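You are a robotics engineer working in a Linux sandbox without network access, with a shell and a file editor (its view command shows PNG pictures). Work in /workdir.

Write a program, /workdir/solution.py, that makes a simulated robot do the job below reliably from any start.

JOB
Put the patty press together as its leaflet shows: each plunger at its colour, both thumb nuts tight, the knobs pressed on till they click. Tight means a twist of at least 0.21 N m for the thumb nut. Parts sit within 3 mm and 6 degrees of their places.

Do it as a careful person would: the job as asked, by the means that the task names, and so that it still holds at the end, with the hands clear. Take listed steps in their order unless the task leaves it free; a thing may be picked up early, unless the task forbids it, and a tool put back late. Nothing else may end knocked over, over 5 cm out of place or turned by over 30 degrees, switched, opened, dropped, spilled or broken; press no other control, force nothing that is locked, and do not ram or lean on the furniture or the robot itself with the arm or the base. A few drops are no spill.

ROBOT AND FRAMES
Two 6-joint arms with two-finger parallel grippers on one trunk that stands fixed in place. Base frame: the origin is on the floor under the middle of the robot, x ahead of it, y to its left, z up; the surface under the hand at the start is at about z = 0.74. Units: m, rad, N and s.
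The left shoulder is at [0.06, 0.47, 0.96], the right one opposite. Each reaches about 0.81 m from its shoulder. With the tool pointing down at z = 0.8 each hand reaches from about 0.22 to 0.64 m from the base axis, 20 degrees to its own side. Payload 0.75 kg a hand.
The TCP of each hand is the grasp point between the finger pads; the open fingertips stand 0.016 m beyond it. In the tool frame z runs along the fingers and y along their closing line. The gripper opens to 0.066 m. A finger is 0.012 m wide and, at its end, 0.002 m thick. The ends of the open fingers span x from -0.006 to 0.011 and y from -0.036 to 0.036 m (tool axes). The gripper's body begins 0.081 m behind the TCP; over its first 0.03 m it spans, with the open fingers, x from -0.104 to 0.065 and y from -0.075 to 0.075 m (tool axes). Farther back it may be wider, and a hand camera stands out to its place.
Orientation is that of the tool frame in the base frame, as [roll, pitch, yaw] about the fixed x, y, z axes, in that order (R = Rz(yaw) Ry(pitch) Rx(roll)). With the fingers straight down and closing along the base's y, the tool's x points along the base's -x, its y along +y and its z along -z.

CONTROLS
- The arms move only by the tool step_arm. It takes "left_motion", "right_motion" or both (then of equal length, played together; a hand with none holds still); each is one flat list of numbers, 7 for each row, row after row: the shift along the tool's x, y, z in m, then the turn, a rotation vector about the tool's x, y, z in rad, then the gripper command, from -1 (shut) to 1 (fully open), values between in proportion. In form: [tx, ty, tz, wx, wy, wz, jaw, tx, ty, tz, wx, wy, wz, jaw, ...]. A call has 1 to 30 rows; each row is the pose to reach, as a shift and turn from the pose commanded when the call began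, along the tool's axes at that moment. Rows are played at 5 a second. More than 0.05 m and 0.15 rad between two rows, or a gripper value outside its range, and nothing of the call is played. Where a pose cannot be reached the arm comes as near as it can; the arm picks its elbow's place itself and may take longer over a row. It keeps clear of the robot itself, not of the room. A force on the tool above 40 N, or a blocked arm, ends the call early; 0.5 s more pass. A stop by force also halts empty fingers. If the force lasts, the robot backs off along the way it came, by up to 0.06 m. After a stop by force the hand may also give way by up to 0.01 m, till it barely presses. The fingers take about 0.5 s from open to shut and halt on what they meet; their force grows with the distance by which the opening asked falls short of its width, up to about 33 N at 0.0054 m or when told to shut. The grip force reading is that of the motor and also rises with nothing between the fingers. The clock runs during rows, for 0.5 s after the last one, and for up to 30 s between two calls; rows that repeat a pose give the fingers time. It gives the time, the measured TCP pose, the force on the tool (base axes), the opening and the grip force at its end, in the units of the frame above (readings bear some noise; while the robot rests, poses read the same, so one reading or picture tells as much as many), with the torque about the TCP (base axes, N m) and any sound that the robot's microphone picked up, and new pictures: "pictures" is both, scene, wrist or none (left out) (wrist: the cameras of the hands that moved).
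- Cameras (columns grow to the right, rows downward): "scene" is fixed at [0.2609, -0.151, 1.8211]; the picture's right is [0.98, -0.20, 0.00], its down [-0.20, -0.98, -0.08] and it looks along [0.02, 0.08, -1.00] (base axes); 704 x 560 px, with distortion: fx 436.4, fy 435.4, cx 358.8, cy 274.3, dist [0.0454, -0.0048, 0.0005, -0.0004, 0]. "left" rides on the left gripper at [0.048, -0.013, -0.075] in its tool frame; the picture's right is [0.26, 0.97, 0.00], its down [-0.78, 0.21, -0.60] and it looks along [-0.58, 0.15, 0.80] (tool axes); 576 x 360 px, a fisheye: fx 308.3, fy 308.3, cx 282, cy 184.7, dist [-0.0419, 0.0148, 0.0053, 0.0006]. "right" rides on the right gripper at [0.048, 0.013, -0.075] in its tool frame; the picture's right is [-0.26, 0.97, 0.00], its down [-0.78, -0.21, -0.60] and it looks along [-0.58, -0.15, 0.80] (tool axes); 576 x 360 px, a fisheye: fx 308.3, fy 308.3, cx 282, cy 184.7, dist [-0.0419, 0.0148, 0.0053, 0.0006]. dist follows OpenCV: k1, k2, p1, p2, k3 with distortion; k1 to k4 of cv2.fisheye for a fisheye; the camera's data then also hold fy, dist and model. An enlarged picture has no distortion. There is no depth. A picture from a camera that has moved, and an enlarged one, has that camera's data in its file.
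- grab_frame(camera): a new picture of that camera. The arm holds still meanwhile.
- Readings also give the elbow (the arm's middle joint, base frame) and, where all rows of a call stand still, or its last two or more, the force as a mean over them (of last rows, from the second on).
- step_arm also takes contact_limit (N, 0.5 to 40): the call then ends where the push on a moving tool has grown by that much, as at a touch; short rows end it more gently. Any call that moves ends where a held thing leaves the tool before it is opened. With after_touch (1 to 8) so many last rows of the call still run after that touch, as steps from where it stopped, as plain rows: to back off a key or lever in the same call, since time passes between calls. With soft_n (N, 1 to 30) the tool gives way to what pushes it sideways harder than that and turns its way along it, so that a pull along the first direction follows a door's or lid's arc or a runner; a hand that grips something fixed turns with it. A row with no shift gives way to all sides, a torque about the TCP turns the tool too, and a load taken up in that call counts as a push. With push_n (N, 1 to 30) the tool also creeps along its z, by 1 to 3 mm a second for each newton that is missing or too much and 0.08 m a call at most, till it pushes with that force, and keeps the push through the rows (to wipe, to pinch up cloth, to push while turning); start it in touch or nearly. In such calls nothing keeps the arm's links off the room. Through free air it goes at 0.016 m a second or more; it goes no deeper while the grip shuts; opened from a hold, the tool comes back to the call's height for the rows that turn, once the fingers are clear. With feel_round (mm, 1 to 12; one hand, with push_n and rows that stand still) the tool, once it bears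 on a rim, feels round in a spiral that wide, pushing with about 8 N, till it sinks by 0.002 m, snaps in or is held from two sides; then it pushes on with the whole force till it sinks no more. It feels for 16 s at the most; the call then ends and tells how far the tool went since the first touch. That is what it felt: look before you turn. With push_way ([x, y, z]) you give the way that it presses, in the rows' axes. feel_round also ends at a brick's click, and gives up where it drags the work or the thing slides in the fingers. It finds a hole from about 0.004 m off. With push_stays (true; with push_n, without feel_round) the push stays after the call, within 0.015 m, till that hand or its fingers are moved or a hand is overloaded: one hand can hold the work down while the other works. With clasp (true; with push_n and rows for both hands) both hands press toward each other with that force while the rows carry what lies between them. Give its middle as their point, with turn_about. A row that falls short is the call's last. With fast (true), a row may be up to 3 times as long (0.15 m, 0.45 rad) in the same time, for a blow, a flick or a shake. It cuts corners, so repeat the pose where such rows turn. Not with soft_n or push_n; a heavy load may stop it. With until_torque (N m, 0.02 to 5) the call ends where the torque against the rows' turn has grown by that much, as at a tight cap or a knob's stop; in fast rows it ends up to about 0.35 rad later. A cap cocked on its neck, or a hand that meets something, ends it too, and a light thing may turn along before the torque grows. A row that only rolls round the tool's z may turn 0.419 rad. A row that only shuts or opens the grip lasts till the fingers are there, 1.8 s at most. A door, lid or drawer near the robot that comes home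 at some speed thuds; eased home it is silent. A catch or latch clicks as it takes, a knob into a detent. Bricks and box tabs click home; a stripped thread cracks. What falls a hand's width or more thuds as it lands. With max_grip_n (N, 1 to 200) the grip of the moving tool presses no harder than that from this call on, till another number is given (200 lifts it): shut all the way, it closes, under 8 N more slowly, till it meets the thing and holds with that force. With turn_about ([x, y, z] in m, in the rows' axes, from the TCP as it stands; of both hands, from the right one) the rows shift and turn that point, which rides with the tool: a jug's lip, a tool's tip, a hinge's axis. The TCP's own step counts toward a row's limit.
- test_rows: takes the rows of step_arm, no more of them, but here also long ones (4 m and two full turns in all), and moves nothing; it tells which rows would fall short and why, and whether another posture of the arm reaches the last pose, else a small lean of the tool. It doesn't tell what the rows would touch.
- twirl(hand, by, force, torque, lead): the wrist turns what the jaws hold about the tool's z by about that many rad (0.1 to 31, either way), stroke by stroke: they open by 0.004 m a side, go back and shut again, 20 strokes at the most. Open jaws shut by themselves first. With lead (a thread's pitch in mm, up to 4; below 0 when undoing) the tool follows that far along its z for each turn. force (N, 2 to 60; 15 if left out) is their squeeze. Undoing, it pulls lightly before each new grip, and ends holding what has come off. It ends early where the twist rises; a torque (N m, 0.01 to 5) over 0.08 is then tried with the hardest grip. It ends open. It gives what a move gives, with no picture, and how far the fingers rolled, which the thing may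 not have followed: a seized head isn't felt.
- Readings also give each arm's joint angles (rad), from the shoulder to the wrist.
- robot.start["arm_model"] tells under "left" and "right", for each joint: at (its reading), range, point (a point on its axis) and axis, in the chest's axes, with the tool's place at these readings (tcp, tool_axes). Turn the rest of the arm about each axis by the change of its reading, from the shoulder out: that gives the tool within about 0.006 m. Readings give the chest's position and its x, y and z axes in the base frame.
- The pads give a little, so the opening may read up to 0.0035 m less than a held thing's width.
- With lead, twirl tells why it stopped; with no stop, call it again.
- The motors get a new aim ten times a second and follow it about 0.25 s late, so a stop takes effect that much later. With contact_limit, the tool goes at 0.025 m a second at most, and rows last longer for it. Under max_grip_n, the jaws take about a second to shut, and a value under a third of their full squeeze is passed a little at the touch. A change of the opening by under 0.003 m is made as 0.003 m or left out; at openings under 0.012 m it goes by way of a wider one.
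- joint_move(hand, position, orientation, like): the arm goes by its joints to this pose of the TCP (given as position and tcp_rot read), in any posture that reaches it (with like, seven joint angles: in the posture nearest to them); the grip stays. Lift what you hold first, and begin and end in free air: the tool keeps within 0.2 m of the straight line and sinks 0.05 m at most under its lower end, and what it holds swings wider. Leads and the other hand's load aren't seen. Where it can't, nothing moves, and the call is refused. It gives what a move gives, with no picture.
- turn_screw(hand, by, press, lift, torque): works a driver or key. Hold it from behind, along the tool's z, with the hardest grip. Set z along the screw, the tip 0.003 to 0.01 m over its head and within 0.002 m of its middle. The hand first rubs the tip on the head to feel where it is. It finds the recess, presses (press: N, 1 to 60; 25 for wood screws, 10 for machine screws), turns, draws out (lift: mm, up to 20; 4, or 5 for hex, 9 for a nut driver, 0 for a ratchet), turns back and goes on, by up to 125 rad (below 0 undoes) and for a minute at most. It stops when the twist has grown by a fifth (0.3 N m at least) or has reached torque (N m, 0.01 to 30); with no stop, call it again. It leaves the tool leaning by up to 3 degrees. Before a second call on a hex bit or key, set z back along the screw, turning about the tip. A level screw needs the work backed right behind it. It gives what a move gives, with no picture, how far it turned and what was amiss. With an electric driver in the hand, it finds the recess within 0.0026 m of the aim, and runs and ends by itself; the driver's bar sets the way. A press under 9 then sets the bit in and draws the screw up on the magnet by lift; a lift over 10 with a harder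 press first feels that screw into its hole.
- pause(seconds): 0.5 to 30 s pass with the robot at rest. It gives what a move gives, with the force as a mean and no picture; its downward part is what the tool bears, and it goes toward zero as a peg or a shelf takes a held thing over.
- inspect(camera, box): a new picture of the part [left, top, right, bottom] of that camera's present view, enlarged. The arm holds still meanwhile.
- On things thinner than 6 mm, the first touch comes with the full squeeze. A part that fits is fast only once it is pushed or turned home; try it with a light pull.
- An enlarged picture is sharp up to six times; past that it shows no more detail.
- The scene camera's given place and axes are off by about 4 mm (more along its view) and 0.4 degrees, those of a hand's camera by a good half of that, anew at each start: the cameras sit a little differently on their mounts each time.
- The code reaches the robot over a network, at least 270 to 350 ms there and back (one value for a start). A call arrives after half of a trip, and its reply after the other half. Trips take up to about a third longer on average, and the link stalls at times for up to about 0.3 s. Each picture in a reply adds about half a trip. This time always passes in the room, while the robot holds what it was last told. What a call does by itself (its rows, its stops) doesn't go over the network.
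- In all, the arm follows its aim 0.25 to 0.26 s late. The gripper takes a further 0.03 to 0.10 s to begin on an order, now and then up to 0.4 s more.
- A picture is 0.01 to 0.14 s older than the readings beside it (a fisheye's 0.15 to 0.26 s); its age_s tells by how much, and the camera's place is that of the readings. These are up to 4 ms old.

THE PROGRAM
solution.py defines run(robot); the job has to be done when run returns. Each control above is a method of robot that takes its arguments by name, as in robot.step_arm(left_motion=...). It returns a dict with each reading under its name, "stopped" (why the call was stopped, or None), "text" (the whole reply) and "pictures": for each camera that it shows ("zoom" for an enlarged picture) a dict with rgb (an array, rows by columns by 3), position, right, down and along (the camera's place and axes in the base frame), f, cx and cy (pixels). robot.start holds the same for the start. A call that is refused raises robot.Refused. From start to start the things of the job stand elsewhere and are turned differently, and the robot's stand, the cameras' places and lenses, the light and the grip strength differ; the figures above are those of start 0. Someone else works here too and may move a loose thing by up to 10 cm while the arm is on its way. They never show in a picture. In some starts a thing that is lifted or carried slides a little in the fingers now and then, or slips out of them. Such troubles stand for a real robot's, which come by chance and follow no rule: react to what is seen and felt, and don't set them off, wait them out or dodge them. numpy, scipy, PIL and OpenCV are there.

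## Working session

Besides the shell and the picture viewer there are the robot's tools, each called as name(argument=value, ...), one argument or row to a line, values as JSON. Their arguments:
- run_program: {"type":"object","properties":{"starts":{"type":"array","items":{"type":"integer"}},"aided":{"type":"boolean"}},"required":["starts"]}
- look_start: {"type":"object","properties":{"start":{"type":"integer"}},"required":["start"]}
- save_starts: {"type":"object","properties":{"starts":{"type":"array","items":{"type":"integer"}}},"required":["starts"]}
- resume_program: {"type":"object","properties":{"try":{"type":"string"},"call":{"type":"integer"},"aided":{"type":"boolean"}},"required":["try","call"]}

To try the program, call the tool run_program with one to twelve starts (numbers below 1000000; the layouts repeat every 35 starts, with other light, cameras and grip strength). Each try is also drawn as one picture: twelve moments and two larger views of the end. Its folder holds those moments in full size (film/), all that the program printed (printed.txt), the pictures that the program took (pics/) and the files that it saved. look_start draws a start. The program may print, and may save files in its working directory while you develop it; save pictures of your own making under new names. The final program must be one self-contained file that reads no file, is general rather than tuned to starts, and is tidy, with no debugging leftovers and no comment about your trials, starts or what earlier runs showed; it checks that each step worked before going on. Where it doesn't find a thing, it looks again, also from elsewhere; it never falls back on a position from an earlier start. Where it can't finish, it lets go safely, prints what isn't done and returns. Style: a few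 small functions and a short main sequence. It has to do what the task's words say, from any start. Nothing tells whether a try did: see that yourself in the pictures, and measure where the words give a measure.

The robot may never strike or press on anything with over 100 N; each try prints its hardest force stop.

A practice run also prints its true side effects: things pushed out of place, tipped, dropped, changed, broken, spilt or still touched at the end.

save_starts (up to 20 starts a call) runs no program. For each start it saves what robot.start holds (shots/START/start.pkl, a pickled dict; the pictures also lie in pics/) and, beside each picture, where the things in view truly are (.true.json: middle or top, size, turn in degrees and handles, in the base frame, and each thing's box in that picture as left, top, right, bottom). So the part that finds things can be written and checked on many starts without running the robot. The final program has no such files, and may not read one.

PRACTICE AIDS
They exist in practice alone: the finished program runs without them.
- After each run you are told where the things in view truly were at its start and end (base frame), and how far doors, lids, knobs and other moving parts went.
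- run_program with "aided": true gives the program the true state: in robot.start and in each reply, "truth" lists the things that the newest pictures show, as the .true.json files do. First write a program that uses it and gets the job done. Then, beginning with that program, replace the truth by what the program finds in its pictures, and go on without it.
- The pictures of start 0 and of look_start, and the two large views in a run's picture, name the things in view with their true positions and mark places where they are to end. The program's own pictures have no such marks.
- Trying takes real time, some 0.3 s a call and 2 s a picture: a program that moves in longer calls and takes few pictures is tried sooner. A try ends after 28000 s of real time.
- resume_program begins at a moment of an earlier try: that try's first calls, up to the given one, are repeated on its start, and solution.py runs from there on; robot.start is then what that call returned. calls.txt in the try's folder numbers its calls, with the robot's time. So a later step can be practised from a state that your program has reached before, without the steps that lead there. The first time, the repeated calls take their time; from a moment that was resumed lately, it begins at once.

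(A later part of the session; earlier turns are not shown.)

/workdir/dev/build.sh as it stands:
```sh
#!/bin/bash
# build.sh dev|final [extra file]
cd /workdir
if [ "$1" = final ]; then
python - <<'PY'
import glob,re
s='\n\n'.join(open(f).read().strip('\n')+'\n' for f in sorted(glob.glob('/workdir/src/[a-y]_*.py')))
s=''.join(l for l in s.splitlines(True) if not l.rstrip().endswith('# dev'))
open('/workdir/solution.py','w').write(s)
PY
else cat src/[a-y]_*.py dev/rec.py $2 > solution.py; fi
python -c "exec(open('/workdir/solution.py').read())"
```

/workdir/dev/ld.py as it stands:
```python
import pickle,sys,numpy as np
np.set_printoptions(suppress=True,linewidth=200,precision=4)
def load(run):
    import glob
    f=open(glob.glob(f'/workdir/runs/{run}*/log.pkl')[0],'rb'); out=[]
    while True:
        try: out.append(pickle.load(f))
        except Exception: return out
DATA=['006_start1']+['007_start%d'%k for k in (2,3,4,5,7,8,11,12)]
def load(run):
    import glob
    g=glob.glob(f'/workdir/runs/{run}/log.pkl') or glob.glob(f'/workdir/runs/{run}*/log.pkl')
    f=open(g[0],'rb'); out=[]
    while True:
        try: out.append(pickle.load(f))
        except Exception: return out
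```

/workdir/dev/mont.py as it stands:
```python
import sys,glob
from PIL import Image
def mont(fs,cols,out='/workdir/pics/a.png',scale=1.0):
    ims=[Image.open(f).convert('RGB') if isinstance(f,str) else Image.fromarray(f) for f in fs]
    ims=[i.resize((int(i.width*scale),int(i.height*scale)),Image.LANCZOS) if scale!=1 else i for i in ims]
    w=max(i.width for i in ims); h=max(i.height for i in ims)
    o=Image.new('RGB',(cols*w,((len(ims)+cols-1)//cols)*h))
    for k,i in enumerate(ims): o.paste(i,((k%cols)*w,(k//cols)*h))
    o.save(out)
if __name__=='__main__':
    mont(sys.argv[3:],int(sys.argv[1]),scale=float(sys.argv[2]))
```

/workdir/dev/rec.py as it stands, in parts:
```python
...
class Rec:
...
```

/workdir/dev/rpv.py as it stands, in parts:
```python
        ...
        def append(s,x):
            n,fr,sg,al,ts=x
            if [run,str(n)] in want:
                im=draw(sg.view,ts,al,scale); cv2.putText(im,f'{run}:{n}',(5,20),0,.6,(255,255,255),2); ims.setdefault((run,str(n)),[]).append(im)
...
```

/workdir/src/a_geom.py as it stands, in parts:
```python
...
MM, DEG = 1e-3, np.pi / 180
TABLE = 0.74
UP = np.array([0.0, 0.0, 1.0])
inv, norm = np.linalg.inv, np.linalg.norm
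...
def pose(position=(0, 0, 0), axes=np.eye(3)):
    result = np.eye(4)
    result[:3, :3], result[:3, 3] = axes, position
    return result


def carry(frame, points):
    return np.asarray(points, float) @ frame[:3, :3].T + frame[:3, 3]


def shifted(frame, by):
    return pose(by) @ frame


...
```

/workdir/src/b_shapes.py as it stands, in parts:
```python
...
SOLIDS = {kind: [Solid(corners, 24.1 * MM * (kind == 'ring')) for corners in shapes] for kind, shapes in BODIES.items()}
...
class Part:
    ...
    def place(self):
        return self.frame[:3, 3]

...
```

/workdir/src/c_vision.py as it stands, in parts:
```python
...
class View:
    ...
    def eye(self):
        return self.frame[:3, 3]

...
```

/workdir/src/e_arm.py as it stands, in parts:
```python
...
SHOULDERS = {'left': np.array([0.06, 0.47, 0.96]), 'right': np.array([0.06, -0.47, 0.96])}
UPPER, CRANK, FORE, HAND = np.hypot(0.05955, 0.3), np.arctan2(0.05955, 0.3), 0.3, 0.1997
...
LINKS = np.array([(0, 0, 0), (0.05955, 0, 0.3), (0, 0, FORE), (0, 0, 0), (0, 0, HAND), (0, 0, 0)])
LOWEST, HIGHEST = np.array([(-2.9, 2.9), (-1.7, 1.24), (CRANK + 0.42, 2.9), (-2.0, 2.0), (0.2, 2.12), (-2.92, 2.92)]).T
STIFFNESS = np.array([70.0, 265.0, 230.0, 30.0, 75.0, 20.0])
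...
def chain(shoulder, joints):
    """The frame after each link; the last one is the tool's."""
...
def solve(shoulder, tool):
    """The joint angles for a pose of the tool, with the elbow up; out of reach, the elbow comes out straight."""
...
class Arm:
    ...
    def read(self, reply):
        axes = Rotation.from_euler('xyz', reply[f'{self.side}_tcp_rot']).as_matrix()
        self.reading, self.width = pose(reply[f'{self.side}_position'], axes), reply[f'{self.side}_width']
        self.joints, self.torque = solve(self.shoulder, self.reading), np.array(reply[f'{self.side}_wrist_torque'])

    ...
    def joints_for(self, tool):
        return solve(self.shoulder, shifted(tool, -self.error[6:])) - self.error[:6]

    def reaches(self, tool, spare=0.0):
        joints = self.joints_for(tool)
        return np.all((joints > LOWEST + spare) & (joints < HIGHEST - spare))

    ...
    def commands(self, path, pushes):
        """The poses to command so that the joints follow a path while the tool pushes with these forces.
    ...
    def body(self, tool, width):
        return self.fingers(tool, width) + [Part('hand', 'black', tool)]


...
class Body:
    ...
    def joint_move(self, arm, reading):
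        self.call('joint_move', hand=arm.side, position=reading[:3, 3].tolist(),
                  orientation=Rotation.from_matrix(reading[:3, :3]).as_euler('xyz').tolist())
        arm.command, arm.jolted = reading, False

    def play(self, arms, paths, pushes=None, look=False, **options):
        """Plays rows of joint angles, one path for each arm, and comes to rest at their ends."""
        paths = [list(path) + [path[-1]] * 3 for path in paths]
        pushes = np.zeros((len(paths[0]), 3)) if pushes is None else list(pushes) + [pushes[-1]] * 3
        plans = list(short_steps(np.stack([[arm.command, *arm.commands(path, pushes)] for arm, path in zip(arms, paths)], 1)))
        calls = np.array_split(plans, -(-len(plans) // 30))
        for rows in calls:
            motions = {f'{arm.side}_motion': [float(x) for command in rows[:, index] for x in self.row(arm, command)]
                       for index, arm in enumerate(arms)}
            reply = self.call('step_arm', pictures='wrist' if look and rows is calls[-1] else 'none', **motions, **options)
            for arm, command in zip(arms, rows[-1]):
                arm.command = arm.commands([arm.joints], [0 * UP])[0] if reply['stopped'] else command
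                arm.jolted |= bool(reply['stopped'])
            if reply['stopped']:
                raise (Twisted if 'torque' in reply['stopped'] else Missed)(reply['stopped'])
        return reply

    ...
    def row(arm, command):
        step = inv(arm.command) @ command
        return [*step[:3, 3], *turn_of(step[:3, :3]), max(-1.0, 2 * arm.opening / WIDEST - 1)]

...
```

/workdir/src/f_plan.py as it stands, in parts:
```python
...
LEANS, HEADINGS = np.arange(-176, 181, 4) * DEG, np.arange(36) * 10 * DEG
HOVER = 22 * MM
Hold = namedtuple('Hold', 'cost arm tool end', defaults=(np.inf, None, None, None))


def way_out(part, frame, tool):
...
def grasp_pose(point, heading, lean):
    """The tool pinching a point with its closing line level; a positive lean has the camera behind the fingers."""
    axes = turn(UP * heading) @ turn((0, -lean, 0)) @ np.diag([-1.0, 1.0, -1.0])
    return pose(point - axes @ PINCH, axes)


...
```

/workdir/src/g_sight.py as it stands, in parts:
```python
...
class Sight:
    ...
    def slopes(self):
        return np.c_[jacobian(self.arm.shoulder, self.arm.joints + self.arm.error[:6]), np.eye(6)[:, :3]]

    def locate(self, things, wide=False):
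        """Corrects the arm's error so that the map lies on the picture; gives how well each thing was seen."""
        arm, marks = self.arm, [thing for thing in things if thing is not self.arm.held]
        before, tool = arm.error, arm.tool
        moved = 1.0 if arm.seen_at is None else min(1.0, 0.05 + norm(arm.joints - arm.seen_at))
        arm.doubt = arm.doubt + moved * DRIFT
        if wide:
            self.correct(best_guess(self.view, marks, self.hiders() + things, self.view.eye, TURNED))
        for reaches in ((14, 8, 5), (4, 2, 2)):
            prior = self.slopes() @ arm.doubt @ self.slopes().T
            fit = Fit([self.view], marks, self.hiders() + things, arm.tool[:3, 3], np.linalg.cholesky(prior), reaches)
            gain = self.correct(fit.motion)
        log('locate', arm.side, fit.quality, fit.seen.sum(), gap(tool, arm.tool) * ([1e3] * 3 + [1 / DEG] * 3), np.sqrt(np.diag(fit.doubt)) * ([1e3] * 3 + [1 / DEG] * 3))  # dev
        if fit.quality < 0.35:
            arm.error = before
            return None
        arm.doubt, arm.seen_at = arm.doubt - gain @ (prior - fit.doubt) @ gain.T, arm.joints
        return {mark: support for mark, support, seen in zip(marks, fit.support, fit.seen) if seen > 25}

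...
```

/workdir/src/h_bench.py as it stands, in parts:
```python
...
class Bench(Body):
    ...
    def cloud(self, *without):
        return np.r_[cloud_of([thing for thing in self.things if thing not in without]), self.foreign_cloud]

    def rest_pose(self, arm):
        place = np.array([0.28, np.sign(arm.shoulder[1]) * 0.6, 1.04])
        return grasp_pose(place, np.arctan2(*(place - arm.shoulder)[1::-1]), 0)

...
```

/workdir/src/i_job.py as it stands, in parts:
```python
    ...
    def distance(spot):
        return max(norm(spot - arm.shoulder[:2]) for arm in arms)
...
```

```bash
cd /workdir
cat > dev/e12.py <<'E'
def run(robot):
    robot=Rec(robot); b=Bench(robot); rng=np.random.default_rng(1); out=[]
    for arm in b.arms: b.joint_move(arm,b.rest_pose(arm))
    while len(out)<700:
        arm=b.arms[len(out)%2]
        p=np.array([rng.uniform(.2,.38),rng.uniform(-.62,.62),rng.uniform(.745,.87)])
        t=grasp_pose(p,rng.uniform(0,2*np.pi),rng.uniform(-66,66)*DEG*rng.choice([.3,1,1]))
        up=shifted(t,.13*UP)
        if not (arm.reaches(t) and arm.reaches(up)): continue
        c=np.concatenate([q.corners for q in arm.body(t,.066)])
        if c[:,2].min()<TABLE or (c[:,0].min()>.25): continue
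        if not ((c[:,0]<.27)&(c[:,2]<.88)).any() and rng.random()<.8: continue
        J=list(np.linspace(arm.joints,arm.joints_for(up),9)[1:])+[arm.joints_for(t)]
        rows=[float(x) for j in J for x in b.row(arm,chain(arm.shoulder,j)[-1])]
        try: r=robot.test_rows(**{arm.side+'_motion':rows}); txt=r['text']
        except robot.Refused as e: txt='REFUSED '+str(e)
        out.append((arm.side,t,txt))
    _pk.dump(out,open('probe.pkl','wb'))
E
dev/build.sh dev dev/e12.py
```

```text
(no output)
```

run_program(
  starts=[0],
  aided=true,
)

```text
start 0: the program ran to its end; ended at 251 s after 702 calls; force stops 0; side effects: none; picture: runs/021_start0/film.png
truly, at the start (base frame, m): ejector disc middle [0.317, 0.313, 0.747], turned 155.0 degrees; mould ring middle [0.311, 0.184, 0.761], turned -77.0 degrees; red plunger middle [0.441, -0.222, 0.792], turned -107.0 degrees; ejector disc middle [0.407, 0.289, 0.747], turned 10.0 degrees; mould ring middle [0.561, 0.201, 0.761], turned 62.0 degrees; yellow plunger middle [0.316, -0.254, 0.792], turned -123.0 degrees; ejector disc middle [0.681, 0.157, 0.747], turned 39.0 degrees; mould ring middle [0.412, 0.183, 0.761], turned 85.0 degrees; green plunger middle [0.655, -0.134, 0.792], turned -105.0 degrees; bridge bar middle [0.358, -0.029, 0.746], turned -94.0 degrees; spacer tube middle [0.625, 0.029, 0.767], turned -174.0 degrees; spacer tube middle [0.566, -0.005, 0.767], turned 176.0 degrees; red plunger knob middle [0.303, -0.328, 0.753], turned -73.0 degrees; yellow plunger knob middle [0.429, -0.333, 0.753], turned -121.0 degrees; green plunger knob middle [0.507, -0.304, 0.753], turned -120.0 degrees; thumb nut middle [0.291, 0.08, 0.747], turned -25.0 degrees
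truly, at the end (base frame, m): ejector disc middle [0.317, 0.313, 0.747], turned 155.0 degrees; mould ring middle [0.311, 0.184, 0.761], turned -77.0 degrees; red plunger middle [0.441, -0.222, 0.792], turned -107.0 degrees; ejector disc middle [0.407, 0.289, 0.747], turned 10.0 degrees; mould ring middle [0.561, 0.201, 0.761], turned 62.0 degrees; yellow plunger middle [0.316, -0.254, 0.792], turned -123.0 degrees; ejector disc middle [0.681, 0.157, 0.747], turned 39.0 degrees; mould ring middle [0.412, 0.183, 0.761], turned 85.0 degrees; green plunger middle [0.655, -0.134, 0.792], turned -105.0 degrees; bridge bar middle [0.358, -0.029, 0.746], turned -94.0 degrees; spacer tube middle [0.625, 0.029, 0.767], turned -174.0 degrees; spacer tube middle [0.566, -0.005, 0.767], turned 176.0 degrees; red plunger knob middle [0.303, -0.328, 0.753], turned -73.0 degrees; yellow plunger knob middle [0.429, -0.333, 0.753], turned -121.0 degrees; green plunger knob middle [0.507, -0.304, 0.753], turned -120.0 degrees; thumb nut middle [0.291, 0.08, 0.747], turned -25.0 degrees
```

```bash
cd /workdir/dev; python - <<'E'
from lib import *
import pickle,re,collections
P=pickle.load(open('/workdir/runs/021_start0/probe.pkl','rb'))
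C=collections.Counter(re.sub(r'[0-9.]+','N',t)[:260] for s,T,t in P)
for k,v in C.most_common(14): print(v,k)
E
```

```text
489 every row is in reach
24 left hand would fall short: row N, N (row N: joint N at its end (N is at the shoulder); short by N m and N rad; another posture of the arm reaches the last pose)
20 right hand would fall short: row N (row N: the arm would meet the robot's body; short by N m and N rad; no clear posture reaches the last pose from here)
18 right hand would fall short: row N, N, N (row N: joint N at its end (N is at the shoulder); short by N m and N rad; another posture of the arm reaches the last pose)
15 left hand would fall short: row N, N, N (row N: joint N at its end (N is at the shoulder); short by N m and N rad; another posture of the arm reaches the last pose)
14 right hand would fall short: row N, N (row N: joint N at its end (N is at the shoulder); short by N m and N rad; another posture of the arm reaches the last pose)
13 left hand would fall short: row N (row N: the arm would meet the robot's body; short by N m and N rad; no clear posture reaches the last pose from here)
13 right hand would fall short: row N, N, N, N (row N: joint N at its end (N is at the shoulder); short by N m and N rad; another posture of the arm reaches the last pose)
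13 right hand would fall short: row N (row N: the arm would meet the robot's body; short by N m and N rad; no clear posture reaches the last pose from here; it does with the tool turned by [-N, N, -N] rad about the base axes)
11 right hand would fall short: row N (row N: the arm would meet the robot's body; short by N m and N rad; no clear posture reaches the last pose from here; it does with the tool turned by [-N, N, N] rad about the base axes)
11 left hand would fall short: row N (row N: the arm would meet the robot's body; short by N m and N rad; no clear posture reaches the last pose from here; it does with the tool turned by [-N, N, N] rad about the base axes)
9 left hand would fall short: row N (row N: the arm would meet the robot's body; short by N m and N rad; no clear posture reaches the last pose from here; it does with the tool turned by [-N, N, -N] rad about the base axes)
6 left hand would fall short: row N, N, N, N (row N: joint N at its end (N is at the shoulder); short by N m and N rad; another posture of the arm reaches the last pose)
5 left hand would fall short: row N, N, N (row N: joint N at its end (N is at the shoulder); short by N m and N rad; no clear posture reaches the last pose from here; it does with the tool turned by [-N, N, -N] rad about the base axes)
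```

```bash
cd /workdir/dev; cat > t_body.py <<'E'
from lib import *
import pickle,re,collections
P=pickle.load(open('/workdir/runs/021_start0/probe.pkl','rb'))
D=[]
for s,T,t in P:
    if t.startswith('every'): D.append((s,T,0,t))
    elif "body" in t: D.append((s,T,1,t))
print(collections.Counter(re.sub(r'short by.*','',t) for s,T,t in P if 'body' in t or 'joint' in t).most_common(12))
class A: pass
rows=[]
for s,T,bad,t in D:
    j=solve(SHOULDERS[s],T); ch=chain(SHOULDERS[s],j); w=ch[2][:3,3]
    c=np.concatenate([carry(T,x.skin) for x in SOLIDS['hand']])
    f=np.concatenate([carry(T@np.diag([1,sd,1,1])@pose([0,.033,0]),x.skin) for x in SOLIDS['finger'] for sd in (1,-1)])
    rows.append((s,T,bad,t,j,w,c,f))
best=[]
for X in np.arange(.17,.26,.005):
    for Z in np.arange(.76,.88,.005):
        d=np.array([np.maximum(np.r_[c,f][:,0]-X,np.r_[c,f][:,2]-Z).min() for s,T,bad,t,j,w,c,f in rows]); y=np.array([r[2] for r in rows])>0
        best.append((((d<0)!=y).sum(),((d>=0)&y).sum(),X,Z))
best.sort(); print(best[:8]); _,_,X,Z=best[0]
for s,T,bad,t,j,w,c,f in rows:
    a=np.r_[c,f]; dd=np.maximum(a[:,0]-X,a[:,2]-Z); d=dd.min(); k=dd.argmin()
    if (d<0)!=bool(bad): print('BAD ' if bad else 'ok  ',s[0],'d',round(d*1e3),'pt',a[k].round(3),'tool',(carry(inv(T),a[k])*1e3).round(),'wrist',(w-SHOULDERS[s]).round(2),'j2',j[2].round(2),'j4',j[4].round(2),re.findall('row [0-9]+:|short by [0-9.]+',t))
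E
python t_body.py
```

```text
[("right hand would fall short: row 9 (row 9: the arm would meet the robot's body; ", 58), ("left hand would fall short: row 9 (row 9: the arm would meet the robot's body; ", 37), ('left hand would fall short: row 8, 9 (row 8: joint 6 at its end (1 is at the shoulder); ', 30), ('left hand would fall short: row 7, 8, 9 (row 7: joint 6 at its end (1 is at the shoulder); ', 22), ('right hand would fall short: row 7, 8, 9 (row 7: joint 6 at its end (1 is at the shoulder); ', 19), ('right hand would fall short: row 8, 9 (row 8: joint 6 at its end (1 is at the shoulder); ', 18), ('right hand would fall short: row 6, 7, 8, 9 (row 6: joint 6 at its end (1 is at the shoulder); ', 14), ('left hand would fall short: row 6, 7, 8, 9 (row 6: joint 6 at its end (1 is at the shoulder); ', 8), ('left hand would fall short: row 8, 9 (row 8: joint 5 at its end (1 is at the shoulder); ', 1), ('right hand would fall short: row 7, 8, 9 (row 7: joint 5 at its end (1 is at the shoulder); ', 1)]
[(np.int64(33), np.int64(6), np.float64(0.18000000000000002), np.float64(0.8300000000000001)), (np.int64(33), np.int64(13), np.float64(0.18000000000000002), np.float64(0.8250000000000001)), (np.int64(33), np.int64(18), np.float64(0.17500000000000002), np.float64(0.8300000000000001)), (np.int64(34), np.int64(25), np.float64(0.17500000000000002), np.float64(0.8250000000000001)), (np.int64(35), np.int64(28), np.float64(0.17), np.float64(0.8300000000000001)), (np.int64(37), np.int64(11), np.float64(0.18500000000000003), np.float64(0.8200000000000001)), (np.int64(37), np.int64(31), np.float64(0.17500000000000002), np.float64(0.8200000000000001)), (np.int64(39), np.int64(24), np.float64(0.18000000000000002), np.float64(0.8200000000000001))]
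BAD  r d 15 pt [ 0.177 -0.58   0.845] tool [-3. 33. 17.] wrist [ 0.1  -0.02  0.08] j2 2.89 j4 0.65 ['row 9:', 'short by 0.035']
ok   r d -3 pt [ 0.177 -0.624  0.826] tool [ 13.  47. -10.] wrist [ 0.15 -0.32 -0.03] j2 2.11 j4 1.51 []
BAD  r d 28 pt [ 0.182 -0.519  0.858] tool [  7. -33.  17.] wrist [0.13 0.03 0.1 ] j2 2.79 j4 0.92 ['row 9:', 'short by 0.011']
ok   r d -26 pt [ 0.154 -0.251  0.798] tool [  66.  -30. -100.] wrist [ 0.09  0.25 -0.04] j2 2.41 j4 0.77 []
ok   r d -2 pt [ 0.178 -0.115  0.826] tool [-17.  73. -44.] wrist [0.19 0.36 0.02] j2 1.84 j4 0.76 []
ok   r d -7 pt [ 0.173 -0.114  0.823] tool [ 12. -72. -29.] wrist [ 0.22  0.23 -0.06] j2 2.22 j4 0.9 []
ok   r d -4 pt [ 0.176 -0.367  0.825] tool [-24. -71. -47.] wrist [0.17 0.05 0.02] j2 2.74 j4 0.27 []
ok   l d -8 pt [0.172 0.264 0.821] tool [ 66.  30. -70.] wrist [ 0.06 -0.28 -0.03] j2 2.34 j4 1.33 []
ok   r d -7 pt [ 0.173 -0.374  0.823] tool [  6.  72. -29.] wrist [ 0.21  0.   -0.01] j2 2.62 j4 0.87 []
ok   r d -4 pt [0.176 0.002 0.824] tool [ 66.  30. -76.] wrist [ 0.1   0.41 -0.01] j2 1.8 j4 0.36 []
BAD  r d 28 pt [ 0.208 -0.513  0.858] tool [ -3. -33.  17.] wrist [ 0.06 -0.12  0.09] j2 2.81 j4 0.89 ['row 9:', 'short by 0.005']
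ok   r d 0 pt [ 0.18  -0.209  0.83 ] tool [ 14.  51. -18.] wrist [0.17 0.21 0.05] j2 2.41 j4 0.37 []
ok   l d -3 pt [0.177 0.654 0.808] tool [  66.  -30. -100.] wrist [ 0.09  0.24 -0.04] j2 2.46 j4 1.11 []
ok   l d -1 pt [0.179 0.4   0.829] tool [ 20.  71. -39.] wrist [ 0.14 -0.16  0.02] j2 2.61 j4 0.75 []
ok   l d -1 pt [0.179 0.127 0.819] tool [ -25.  -75. -105.] wrist [ 0.19 -0.41 -0.06] j2 1.66 j4 1.47 []
ok   l d -3 pt [0.174 0.628 0.827] tool [ 13.  70. -29.] wrist [0.16 0.09 0.04] j2 2.71 j4 0.27 []
ok   r d -5 pt [ 0.175 -0.435  0.825] tool [ 25. -72. -59.] wrist [ 0.17  0.12 -0.01] j2 2.64 j4 0.82 []
ok   r d -6 pt [ 0.174 -0.366  0.824] tool [ 24. -71. -47.] wrist [0.17 0.16 0.02] j2 2.56 j4 0.61 []
BAD  l d 14 pt [0.194 0.653 0.842] tool [-29. -74. -77.] wrist [0.18 0.11 0.  ] j2 2.61 j4 0.4 ['row 9:', 'short by 0.019']
ok   r d -3 pt [ 0.177 -0.547  0.822] tool [ 25.  72. -59.] wrist [ 0.18 -0.12  0.  ] j2 2.61 j4 0.35 []
ok   r d -4 pt [0.176 0.063 0.826] tool [  6. -72. -29.] wrist [ 0.27  0.44 -0.07] j2 1.26 j4 0.98 []
ok   l d -13 pt [0.164 0.664 0.817] tool [-104.    7.  -83.] wrist [0.11 0.2  0.01] j2 2.57 j4 0.93 []
ok   r d -3 pt [ 0.174 -0.268  0.827] tool [-104.  -16.  -83.] wrist [0.11 0.18 0.02] j2 2.61 j4 0.8 []
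ok   l d -3 pt [0.177 0.179 0.826] tool [-12. -72. -29.] wrist [ 0.19 -0.38  0.01] j2 1.79 j4 1.37 []
BAD  r d 13 pt [ 0.155 -0.452  0.843] tool [-104.  -22.  -83.] wrist [0.13 0.02 0.04] j2 2.88 j4 0.27 ['row 9:', 'short by 0.046']
ok   l d -10 pt [0.17  0.14  0.819] tool [ 24.  71. -54.] wrist [ 0.18 -0.34  0.01] j2 1.95 j4 0.75 []
BAD  r d 20 pt [ 0.171 -0.503  0.85 ] tool [  7. -33.  17.] wrist [0.15 0.12 0.04] j2 2.68 j4 1.21 ['row 9:', 'short by 0.035']
ok   l d -1 pt [0.179 0.184 0.807] tool [-12. -72. -29.] wrist [ 0.25 -0.28 -0.02] j2 2.0 j4 0.87 []
ok   r d -6 pt [ 0.174 -0.153  0.81 ] tool [-12.  72. -29.] wrist [ 0.24  0.29 -0.01] j2 1.99 j4 0.77 []
ok   l d -5 pt [0.174 0.672 0.825] tool [-104.   16.  -83.] wrist [0.09 0.24 0.01] j2 2.45 j4 1.26 []
ok   l d 0 pt [0.18  0.522 0.828] tool [-104.   22. -120.] wrist [ 0.11  0.08 -0.  ] j2 2.88 j4 0.99 []
ok   l d -2 pt [ 0.163 -0.041  0.828] tool [-104.  -22.  -83.] wrist [ 0.19 -0.49  0.  ] j2 1.27 j4 1.06 []
ok   l d -2 pt [ 0.178 -0.016  0.826] tool [ 13. -47. -10.] wrist [ 0.18 -0.39  0.02] j2 1.78 j4 0.39 []
```

```bash
cd /workdir/dev; python - <<'E'
from ld import load
import re,glob,os,numpy as np,collections
C=collections.Counter()
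for d in sorted(glob.glob('/workdir/runs/01[3-9]*')):
    run=os.path.basename(d); L=load(run); k=0; wraps=0; mx=0
    for n,name,kw,r in L:
        if r and 'text' in r:
            for l in r['text'].splitlines():
                if not re.match(r'(left|right)_|chest|time',l): C[re.sub(r'[0-9.]+','N',l)[:150]]+=1
            if 'out of reach' in r['text']:
                k+=1
                if k<4: print(run,n,[l for l in r['text'].splitlines() if 'reach' in l][0][55:])
        if name=='step_arm':
            for m in ('left_motion','right_motion'):
                if m in kw:
                    w=np.reshape(kw[m],(-1,7))[:,3:6]; mx=max(mx,np.linalg.norm(w,axis=1).max())
                    if len(w)>1 and np.linalg.norm(np.diff(w,axis=0),axis=1).max()>1: wraps+=1; print('wrap',run,n,r['stopped'],'reach' in r['text'])
    print(run,k,wraps,round(mx,2))
for k,v in C.most_common(20): print(v,k)
E
```

```text
013_start0 0 0 1.69
013_start1 0 0 2.14
013_start12 0 0 2.14
013_start2 0 0 2.09
013_start3 0 0 2.11
013_start5 0 0 2.65
014_start1 0 0 2.12
015_start1 0 0 2.12
016_start1 0 0 1.84
017_start1 0 0 0.91
018_start0 0 0 1.94
018_start10 0 0 2.15
018_start11 0 0 2.08
018_start12 0 0 2.12
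018_start2 0 0 1.6
018_start3 0 0 2.38
018_start4 0 0 1.9
018_start5 0 0 2.2
018_start6 0 0 2.14
018_start7 0 0 2.01
018_start8 0 0 1.73
018_start9 0 0 2.11
019_start1 0 0 0
019_start13 0 0 0
019_start14 0 0 0
019_start15 0 0 0
019_start16 0 0 0
019_start17 0 0 0
019_start18 0 0 0
019_start19 0 0 0
5837 left joints allow a turn about the tool's z of: [N, -N]
3982 right joints allow a turn about the tool's z of: [N, -N]
624 N times; it has an f, cx and cy of its own
104 taken
93 stops so far: N, the hardest at N N
16 heard: snap
4 stopped in row N (right hand): the held thing left the tool; the commanded pose is now the measured one
3 stopped in row N (left hand): the held thing left the tool; the commanded pose is now the measured one
1 stopped in row N (left hand): the torque grew by the amount asked; the commanded pose is now the measured one
1 heard: thud
1 stopped in row N (left hand): the force on the tool passed its limit at N N (the readings are from after the stop); the commanded pose is now the meas
```

```bash
cd /workdir; python - <<'E'
import re
def sub(f,a,b,n=1):
    s=open(f).read(); assert s.count(a)>=1,(f,a); open(f,'w').write(s.replace(a,b) if n==0 else s.replace(a,b,n))
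sub('src/g_sight.py',"        arm.doubt, arm.seen_at = arm.doubt - gain @ (prior - fit.doubt) @ gain.T, arm.joints\n",
"        kept = np.eye(9) - gain @ self.slopes()\n        arm.doubt, arm.seen_at = kept @ arm.doubt @ kept.T + gain @ fit.doubt @ gain.T, arm.joints\n")
sub('src/e_arm.py',"(CRANK + 0.42, 2.9)","(CRANK + 0.42, 2.6)")
sub('src/e_arm.py',"-(-len(plans) // 30))","-(-len(plans) // 26))")
sub('src/e_arm.py',"""            for arm, command in zip(arms, rows[-1]):
                arm.command = arm.commands([arm.joints], [0 * UP])[0] if reply['stopped'] else command
                arm.jolted |= bool(reply['stopped'])
            if reply['stopped']:
                raise (Twisted if 'torque' in reply['stopped'] else Missed)(reply['stopped'])
""","""            stopped = reply['stopped'] or 'a hand fell short of its aim' * ('out of reach' in reply['text'])
            for arm, command in zip(arms, rows[-1]):
                arm.command = arm.commands([arm.joints], [0 * UP])[0] if stopped else command
                arm.jolted |= bool(stopped)
            if stopped:
                raise (Twisted if 'torque' in stopped else Missed)(stopped)
""")
sub('src/f_plan.py',"HOVER = 22 * MM\n","HOVER = 22 * MM\n# points along the front edge of the robot's own stand\nSTAND = np.array(list(product((0.13, 0.155, 0.18), np.arange(-0.8, 0.8, 0.01), (0.8, 0.83))))\n")
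sub('src/h_bench.py',"self.foreign_cloud]\n","self.foreign_cloud, STAND]\n")
E
grep -n "free_spots" -A10 src/i_job.py | head -14; cat dev/t_plan.py
```

```text
25:def free_spots(bench, part, *arms):
26-    """Places on bare table to set a part down at, the handiest for these arms first."""
27-    def distance(spot):
28-        return max(norm(spot - arm.shoulder[:2]) for arm in arms)
29-    cloud, spots = bench.cloud(part)[:, :2], []
30-    for spot in sorted(bench.bare, key=lambda spot: distance(spot) + 0.5 * norm(spot - bench.base.place[:2])):
31-        if norm(cloud - spot, axis=1).min() > 0.05 and all(norm(spot - other) > 0.05 for other in spots):
32-            spots.append(spot)
33-    return [np.r_[spot, TABLE] for spot in spots if distance(spot) < 0.72][:20]
34-
35-
--
56:            for spot in free_spots(bench, part, first, second):
57-                hold = best_hold(starts[first], Stances(first, part, pose(spot), cloud))
exec(open('lib.py').read())
import pickle,time,sys,os
from rec import _fmt
VERB=os.environ.get('V')
def log(*a): print(*[_fmt(x) for x in a]) if VERB else None
MAPS=pickle.load(open('/tmp/maps3.pkl','rb'))
def bench_of(k):
    st,ts,m,bare=MAPS[k]
    class R: start=st
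    b=Bench(R); ts=[Part(*t) for t in ts]; b.base,b.parts,b.bare,b.foreign,b.foreign_cloud=ts[0],ts[1:],bare,m,foreign_cloud(m); return b
def vacate(b,part):
    g=Plan.xy[::12,::12].reshape(-1,2); b.bare=np.unique(np.r_[b.bare,g[(norm(g-part.place[:2],axis=1)<.07)&(g[:,0]>b.bare[:,0].min())&(g[:,1]>b.bare[:,1].min())]],axis=0)
def do(b,leg):
    part=leg.part; h=leg.team[0]; vacate(b,part); part.frame=h.end@inv(h.tool)@part.frame; part.fitted=leg.seated; part.moves+=1
    return f"{part.kind[:2]}{'*'*(not leg.seated)}:"+'/'.join(f"{np.arccos(-h.tool[2,2])/DEG:.0f}({h.cost:.0f})" for h in leg.team)
if __name__=='__main__':
  for k in map(int,sys.argv[1:]):
    b=bench_of(k); t=time.time(); out=[]
    for kind in SEATS:
        try:
            while leg:=next_leg(b,kind): out.append(do(b,leg))
        except Failed as e: out.append(f'FAILED {e} {[p.place[:2].round(3) for p in b.loose if p.kind==kind]}')
    print(k,b.base.place[:2].round(2),f'{time.time()-t:.0f}s',' '.join(out),flush=True)
```

```bash
cd /workdir; python - <<'E'
s=open('src/i_job.py').read()
s=s.replace("key=lambda spot: distance(spot) + 0.5 * norm(spot - bench.base.place[:2])):","key=lambda spot: abs(distance(spot) - 0.4) + 0.5 * norm(spot - bench.base.place[:2])):")
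open('src/i_job.py','w').write(s)
E
cd dev; export OMP_NUM_THREADS=1; (python t_plan.py 0 1 2 3 4 5 6 7 8 9 > /tmp/p1.txt 2>&1 &); python t_plan.py 10 11 12 13 14 15 16 17 18 19 > /tmp/p2.txt 2>&1; sleep 20; cat /tmp/p1.txt /tmp/p2.txt; cd ..; dev/build.sh dev
```

```text
Still running in the background as job /tmp/bash_jobs.1000/8c70c5df2520 (pid 7189).
```

```bash
cat /tmp/bash_jobs.1000/8c70c5df2520/rc 2>/dev/null; pgrep -af t_plan; cat /tmp/p1.txt /tmp/p2.txt; cd /workdir; grep -n "abs(distance" src/i_job.py; grep -n "STAND" src/*.py; tail -3 solution.py | cut -c1-120
```

```text
0
0 [ 0.47 -0.03] 49s di:40(4) di:20(2) di:8(1) ri*:8(0) ri:20(1) ri:8(0) ri:0(0) pl:32(3) pl:24(2) pl:12(0) sp:40(6) sp:36(6) ba:4(0)/0(0) nu:8(3) nu:16(3) kn:28(3) kn:16(1) kn:4(0)
1 [ 0.47 -0.03] 42s di:36(2) di:20(1) di:8(1) ri:20(1) ri:8(0) ri:0(0) pl:24(2) pl:12(0) pl:12(0) sp:40(5) sp:20(2) ba:12(1)/12(1) nu:8(3) nu:16(3) kn:28(2) kn:16(0) kn:16(0)
2 [ 0.51 -0.07] 76s di*:0(0) di*:24(1) di:24(4) di:16(1) di:0(0) ri:40(4) ri*:0(0) ri:28(2) ri:16(0) pl:24(2) pl:16(0) pl:12(0) sp:24(2) sp:20(2) ba:24(2)/12(1) nu:28(5) nu:12(3) kn:28(3) kn:16(1) kn:4(0)
3 [0.47 0.13] 54s di:20(1) di:0(0) di:0(0) ri:20(1) ri:0(0) ri:0(0) pl*:4(0) pl:28(2) pl:32(2) pl:0(0) sp:36(5) sp:0(1) ba:0(1)/28(2) nu:28(6) nu:8(3) kn*:0(0) kn*:0(0) kn:32(2) kn:0(0) kn:0(0)
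4 [ 0.57 -0.02] 150s di*:12(0) di:40(4) di*:0(0) di:24(5) di:24(4) ri*:0(0) ri:32(2) ri*:52(7) ri:40(7) ri:24(2) pl*:0(0) pl:32(3) pl:32(3) pl:20(1) sp:24(2) sp:16(1) ba:36(3)/28(3) nu:28(6) nu:24(6) kn*:0(0) kn:32(2) kn:36(3) kn:24(1)
5 [ 0.47 -0.09] 101s di*:0(0) di:36(5) di:20(3) di:0(0) ri:40(4) ri:20(1) ri:20(1) pl:16(0) pl:4(0) pl:0(0) sp*:0(0) sp:36(4) sp:0(1) ba:20(1)/0(0) nu:24(5) nu:12(3) kn:12(0) kn:16(1) kn:4(0)
6 [ 0.47 -0.02] 55s di:24(2) di:20(1) di:8(1) ri:36(3) ri:20(1) ri:8(0) pl:24(2) pl:12(0) pl:4(0) sp:4(1) sp:0(1) ba:4(0)/0(0) nu:8(3) nu:16(3) kn:28(3) kn:12(0) kn:16(0)
7 [0.52 0.08] 66s di:20(2) di:8(1) di:0(0) ri:44(6) ri:20(1) ri:12(1) pl:48(8) pl*:16(0) pl:12(0) pl:4(0) sp:28(2) sp:0(1) ba:0(0)/32(2) nu:28(6) nu:12(3) kn*:0(0) kn*:0(0) kn:32(2) kn:16(0) kn:4(0)
8 [ 0.52 -0.08] 59s di*:4(0) di:36(3) di:52(7) di:0(0) ri:44(5) ri:28(3) ri:16(1) pl:24(1) pl:12(0) pl:4(0) sp*:12(0) sp:20(2) sp:0(1) ba:32(2)/0(0) nu:28(6) nu:16(3) kn:28(2) kn:16(1) kn:4(0)
9 [ 0.48 -0.03] 50s di*:8(0) di:24(1) di:8(1) di:0(0) ri:36(3) ri:24(2) ri:12(0) pl:24(1) pl:12(0) pl:0(0) sp:24(2) sp:0(1) ba:8(0)/0(1) nu:8(4) nu:12(3) kn:28(2) kn:16(0) kn:4(0)
10 [ 0.46 -0.02] 56s di:32(3) di:16(1) di:4(0) ri:28(2) ri:16(1) ri:4(0) pl:24(2) pl:12(0) pl:0(0) sp*:32(2) sp:16(1) sp:0(1) ba:8(1)/24(2) nu:12(3) nu:16(3) kn:28(3) kn:16(1) kn:4(0)
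11 [0.52 0.02] 59s di:36(2) di:24(1) di:8(1) ri:48(8) ri:20(1) ri:12(0) pl*:0(0) pl:28(3) pl:20(1) pl:12(0) sp:36(4) sp:8(1) ba:12(1)/20(2) nu:24(5) nu:4(4) kn*:0(0) kn:32(3) kn:20(1) kn:16(0)
12 [0.46 0.12] 123s di:4(0) di:8(0) di:0(0) ri:0(0) ri:0(0) ri:0(0) pl:32(3) pl:28(3) pl:8(0) sp*:8(0) sp:20(2) sp:0(1) ba:0(0)/24(3) nu:24(5) nu:12(3) kn*:0(0) kn*:0(0) kn:28(2) kn:0(0) kn:0(0)
13 [0.48 0.06] 62s di:16(1) di:4(0) di:0(0) ri:36(3) ri:4(0) ri:0(0) pl*:0(0) pl:28(1) pl:20(1) pl:0(0) sp:28(2) sp:4(1) ba:12(2)/16(1) nu:20(5) nu:0(3) kn:40(4) kn*:0(0) kn*:0(0) kn:12(0) kn:0(0)
14 [0.52 0.03] 73s di:36(2) di:16(1) di:4(1) ri:32(2) ri:16(1) ri:8(0) pl:44(7) pl*:28(2) pl*:0(0) pl:32(2) pl:8(0) sp:12(1) sp:0(1) ba:4(0)/20(1) nu:24(5) nu:8(3) kn*:0(0) kn:28(1) kn:36(3) kn:12(0)
15 [0.46 0.09] 78s di:20(1) di:0(0) di:0(0) ri:12(0) ri:0(0) ri:0(0) pl:44(8) pl:28(2) pl:20(1) sp:12(1) sp:0(1) ba:4(11)/16(1) nu:20(5) nu:12(3) kn*:0(0) kn:28(1) kn*:0(0) kn:4(0) kn:0(0)
16 [ 0.46 -0.02] 68s di*:0(0) di:16(1) di:4(1) di:0(0) ri:36(2) ri:16(1) ri:4(0) pl:24(2) pl:12(0) pl:0(0) sp:8(1) sp:0(1) ba:0(0)/0(0) nu:8(4) nu:16(3) kn:28(3) kn:4(0) kn:16(1)
17 [ 0.47 -0.02] 48s di:36(3) di:20(1) di:8(1) ri*:0(0) ri:20(1) ri:8(0) ri:0(0) pl:24(1) pl:28(2) pl:16(1) sp:20(2) sp:0(1) ba:4(1)/0(0) nu:8(3) nu:16(3) kn:32(3) kn:16(1) kn:4(0)
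18 [0.48 0.13] 58s di:4(0) di:0(0) di:4(0) ri:24(1) ri:8(0) ri:0(0) pl:32(3) pl:24(1) pl:8(0) sp:24(2) sp:4(1) ba:12(1)/28(3) nu:32(6) nu:12(3) kn*:0(0) kn:36(2) kn*:0(0) kn:12(0) kn:0(0)
19 [ 0.47 -0.02] 46s di:36(3) di:20(2) di:8(1) ri:36(4) ri:20(1) ri:8(0) pl:24(1) pl:28(2) pl:16(1) sp:16(1) sp:4(1) ba:4(1)/0(0) nu:8(3) nu:16(3) kn:20(1) kn:32(3) kn:16(1)
30:    for spot in sorted(bench.bare, key=lambda spot: abs(distance(spot) - 0.4) + 0.5 * norm(spot - bench.base.place[:2])):
src/f_plan.py:10:STAND = np.array(list(product((0.13, 0.155, 0.18), np.arange(-0.8, 0.8, 0.01), (0.8, 0.83))))
src/h_bench.py:34:        return np.r_[cloud_of([thing for thing in self.things if thing not in without]), self.foreign_cloud, STAND]
    if not T: return ''
    t=min(T,key=lambda t:norm(np.array(t['centre'])-frame[:3,3]))
    return f"true {t['centre']} tilt {t['tilt']} yaw {t['yaw']}"
```

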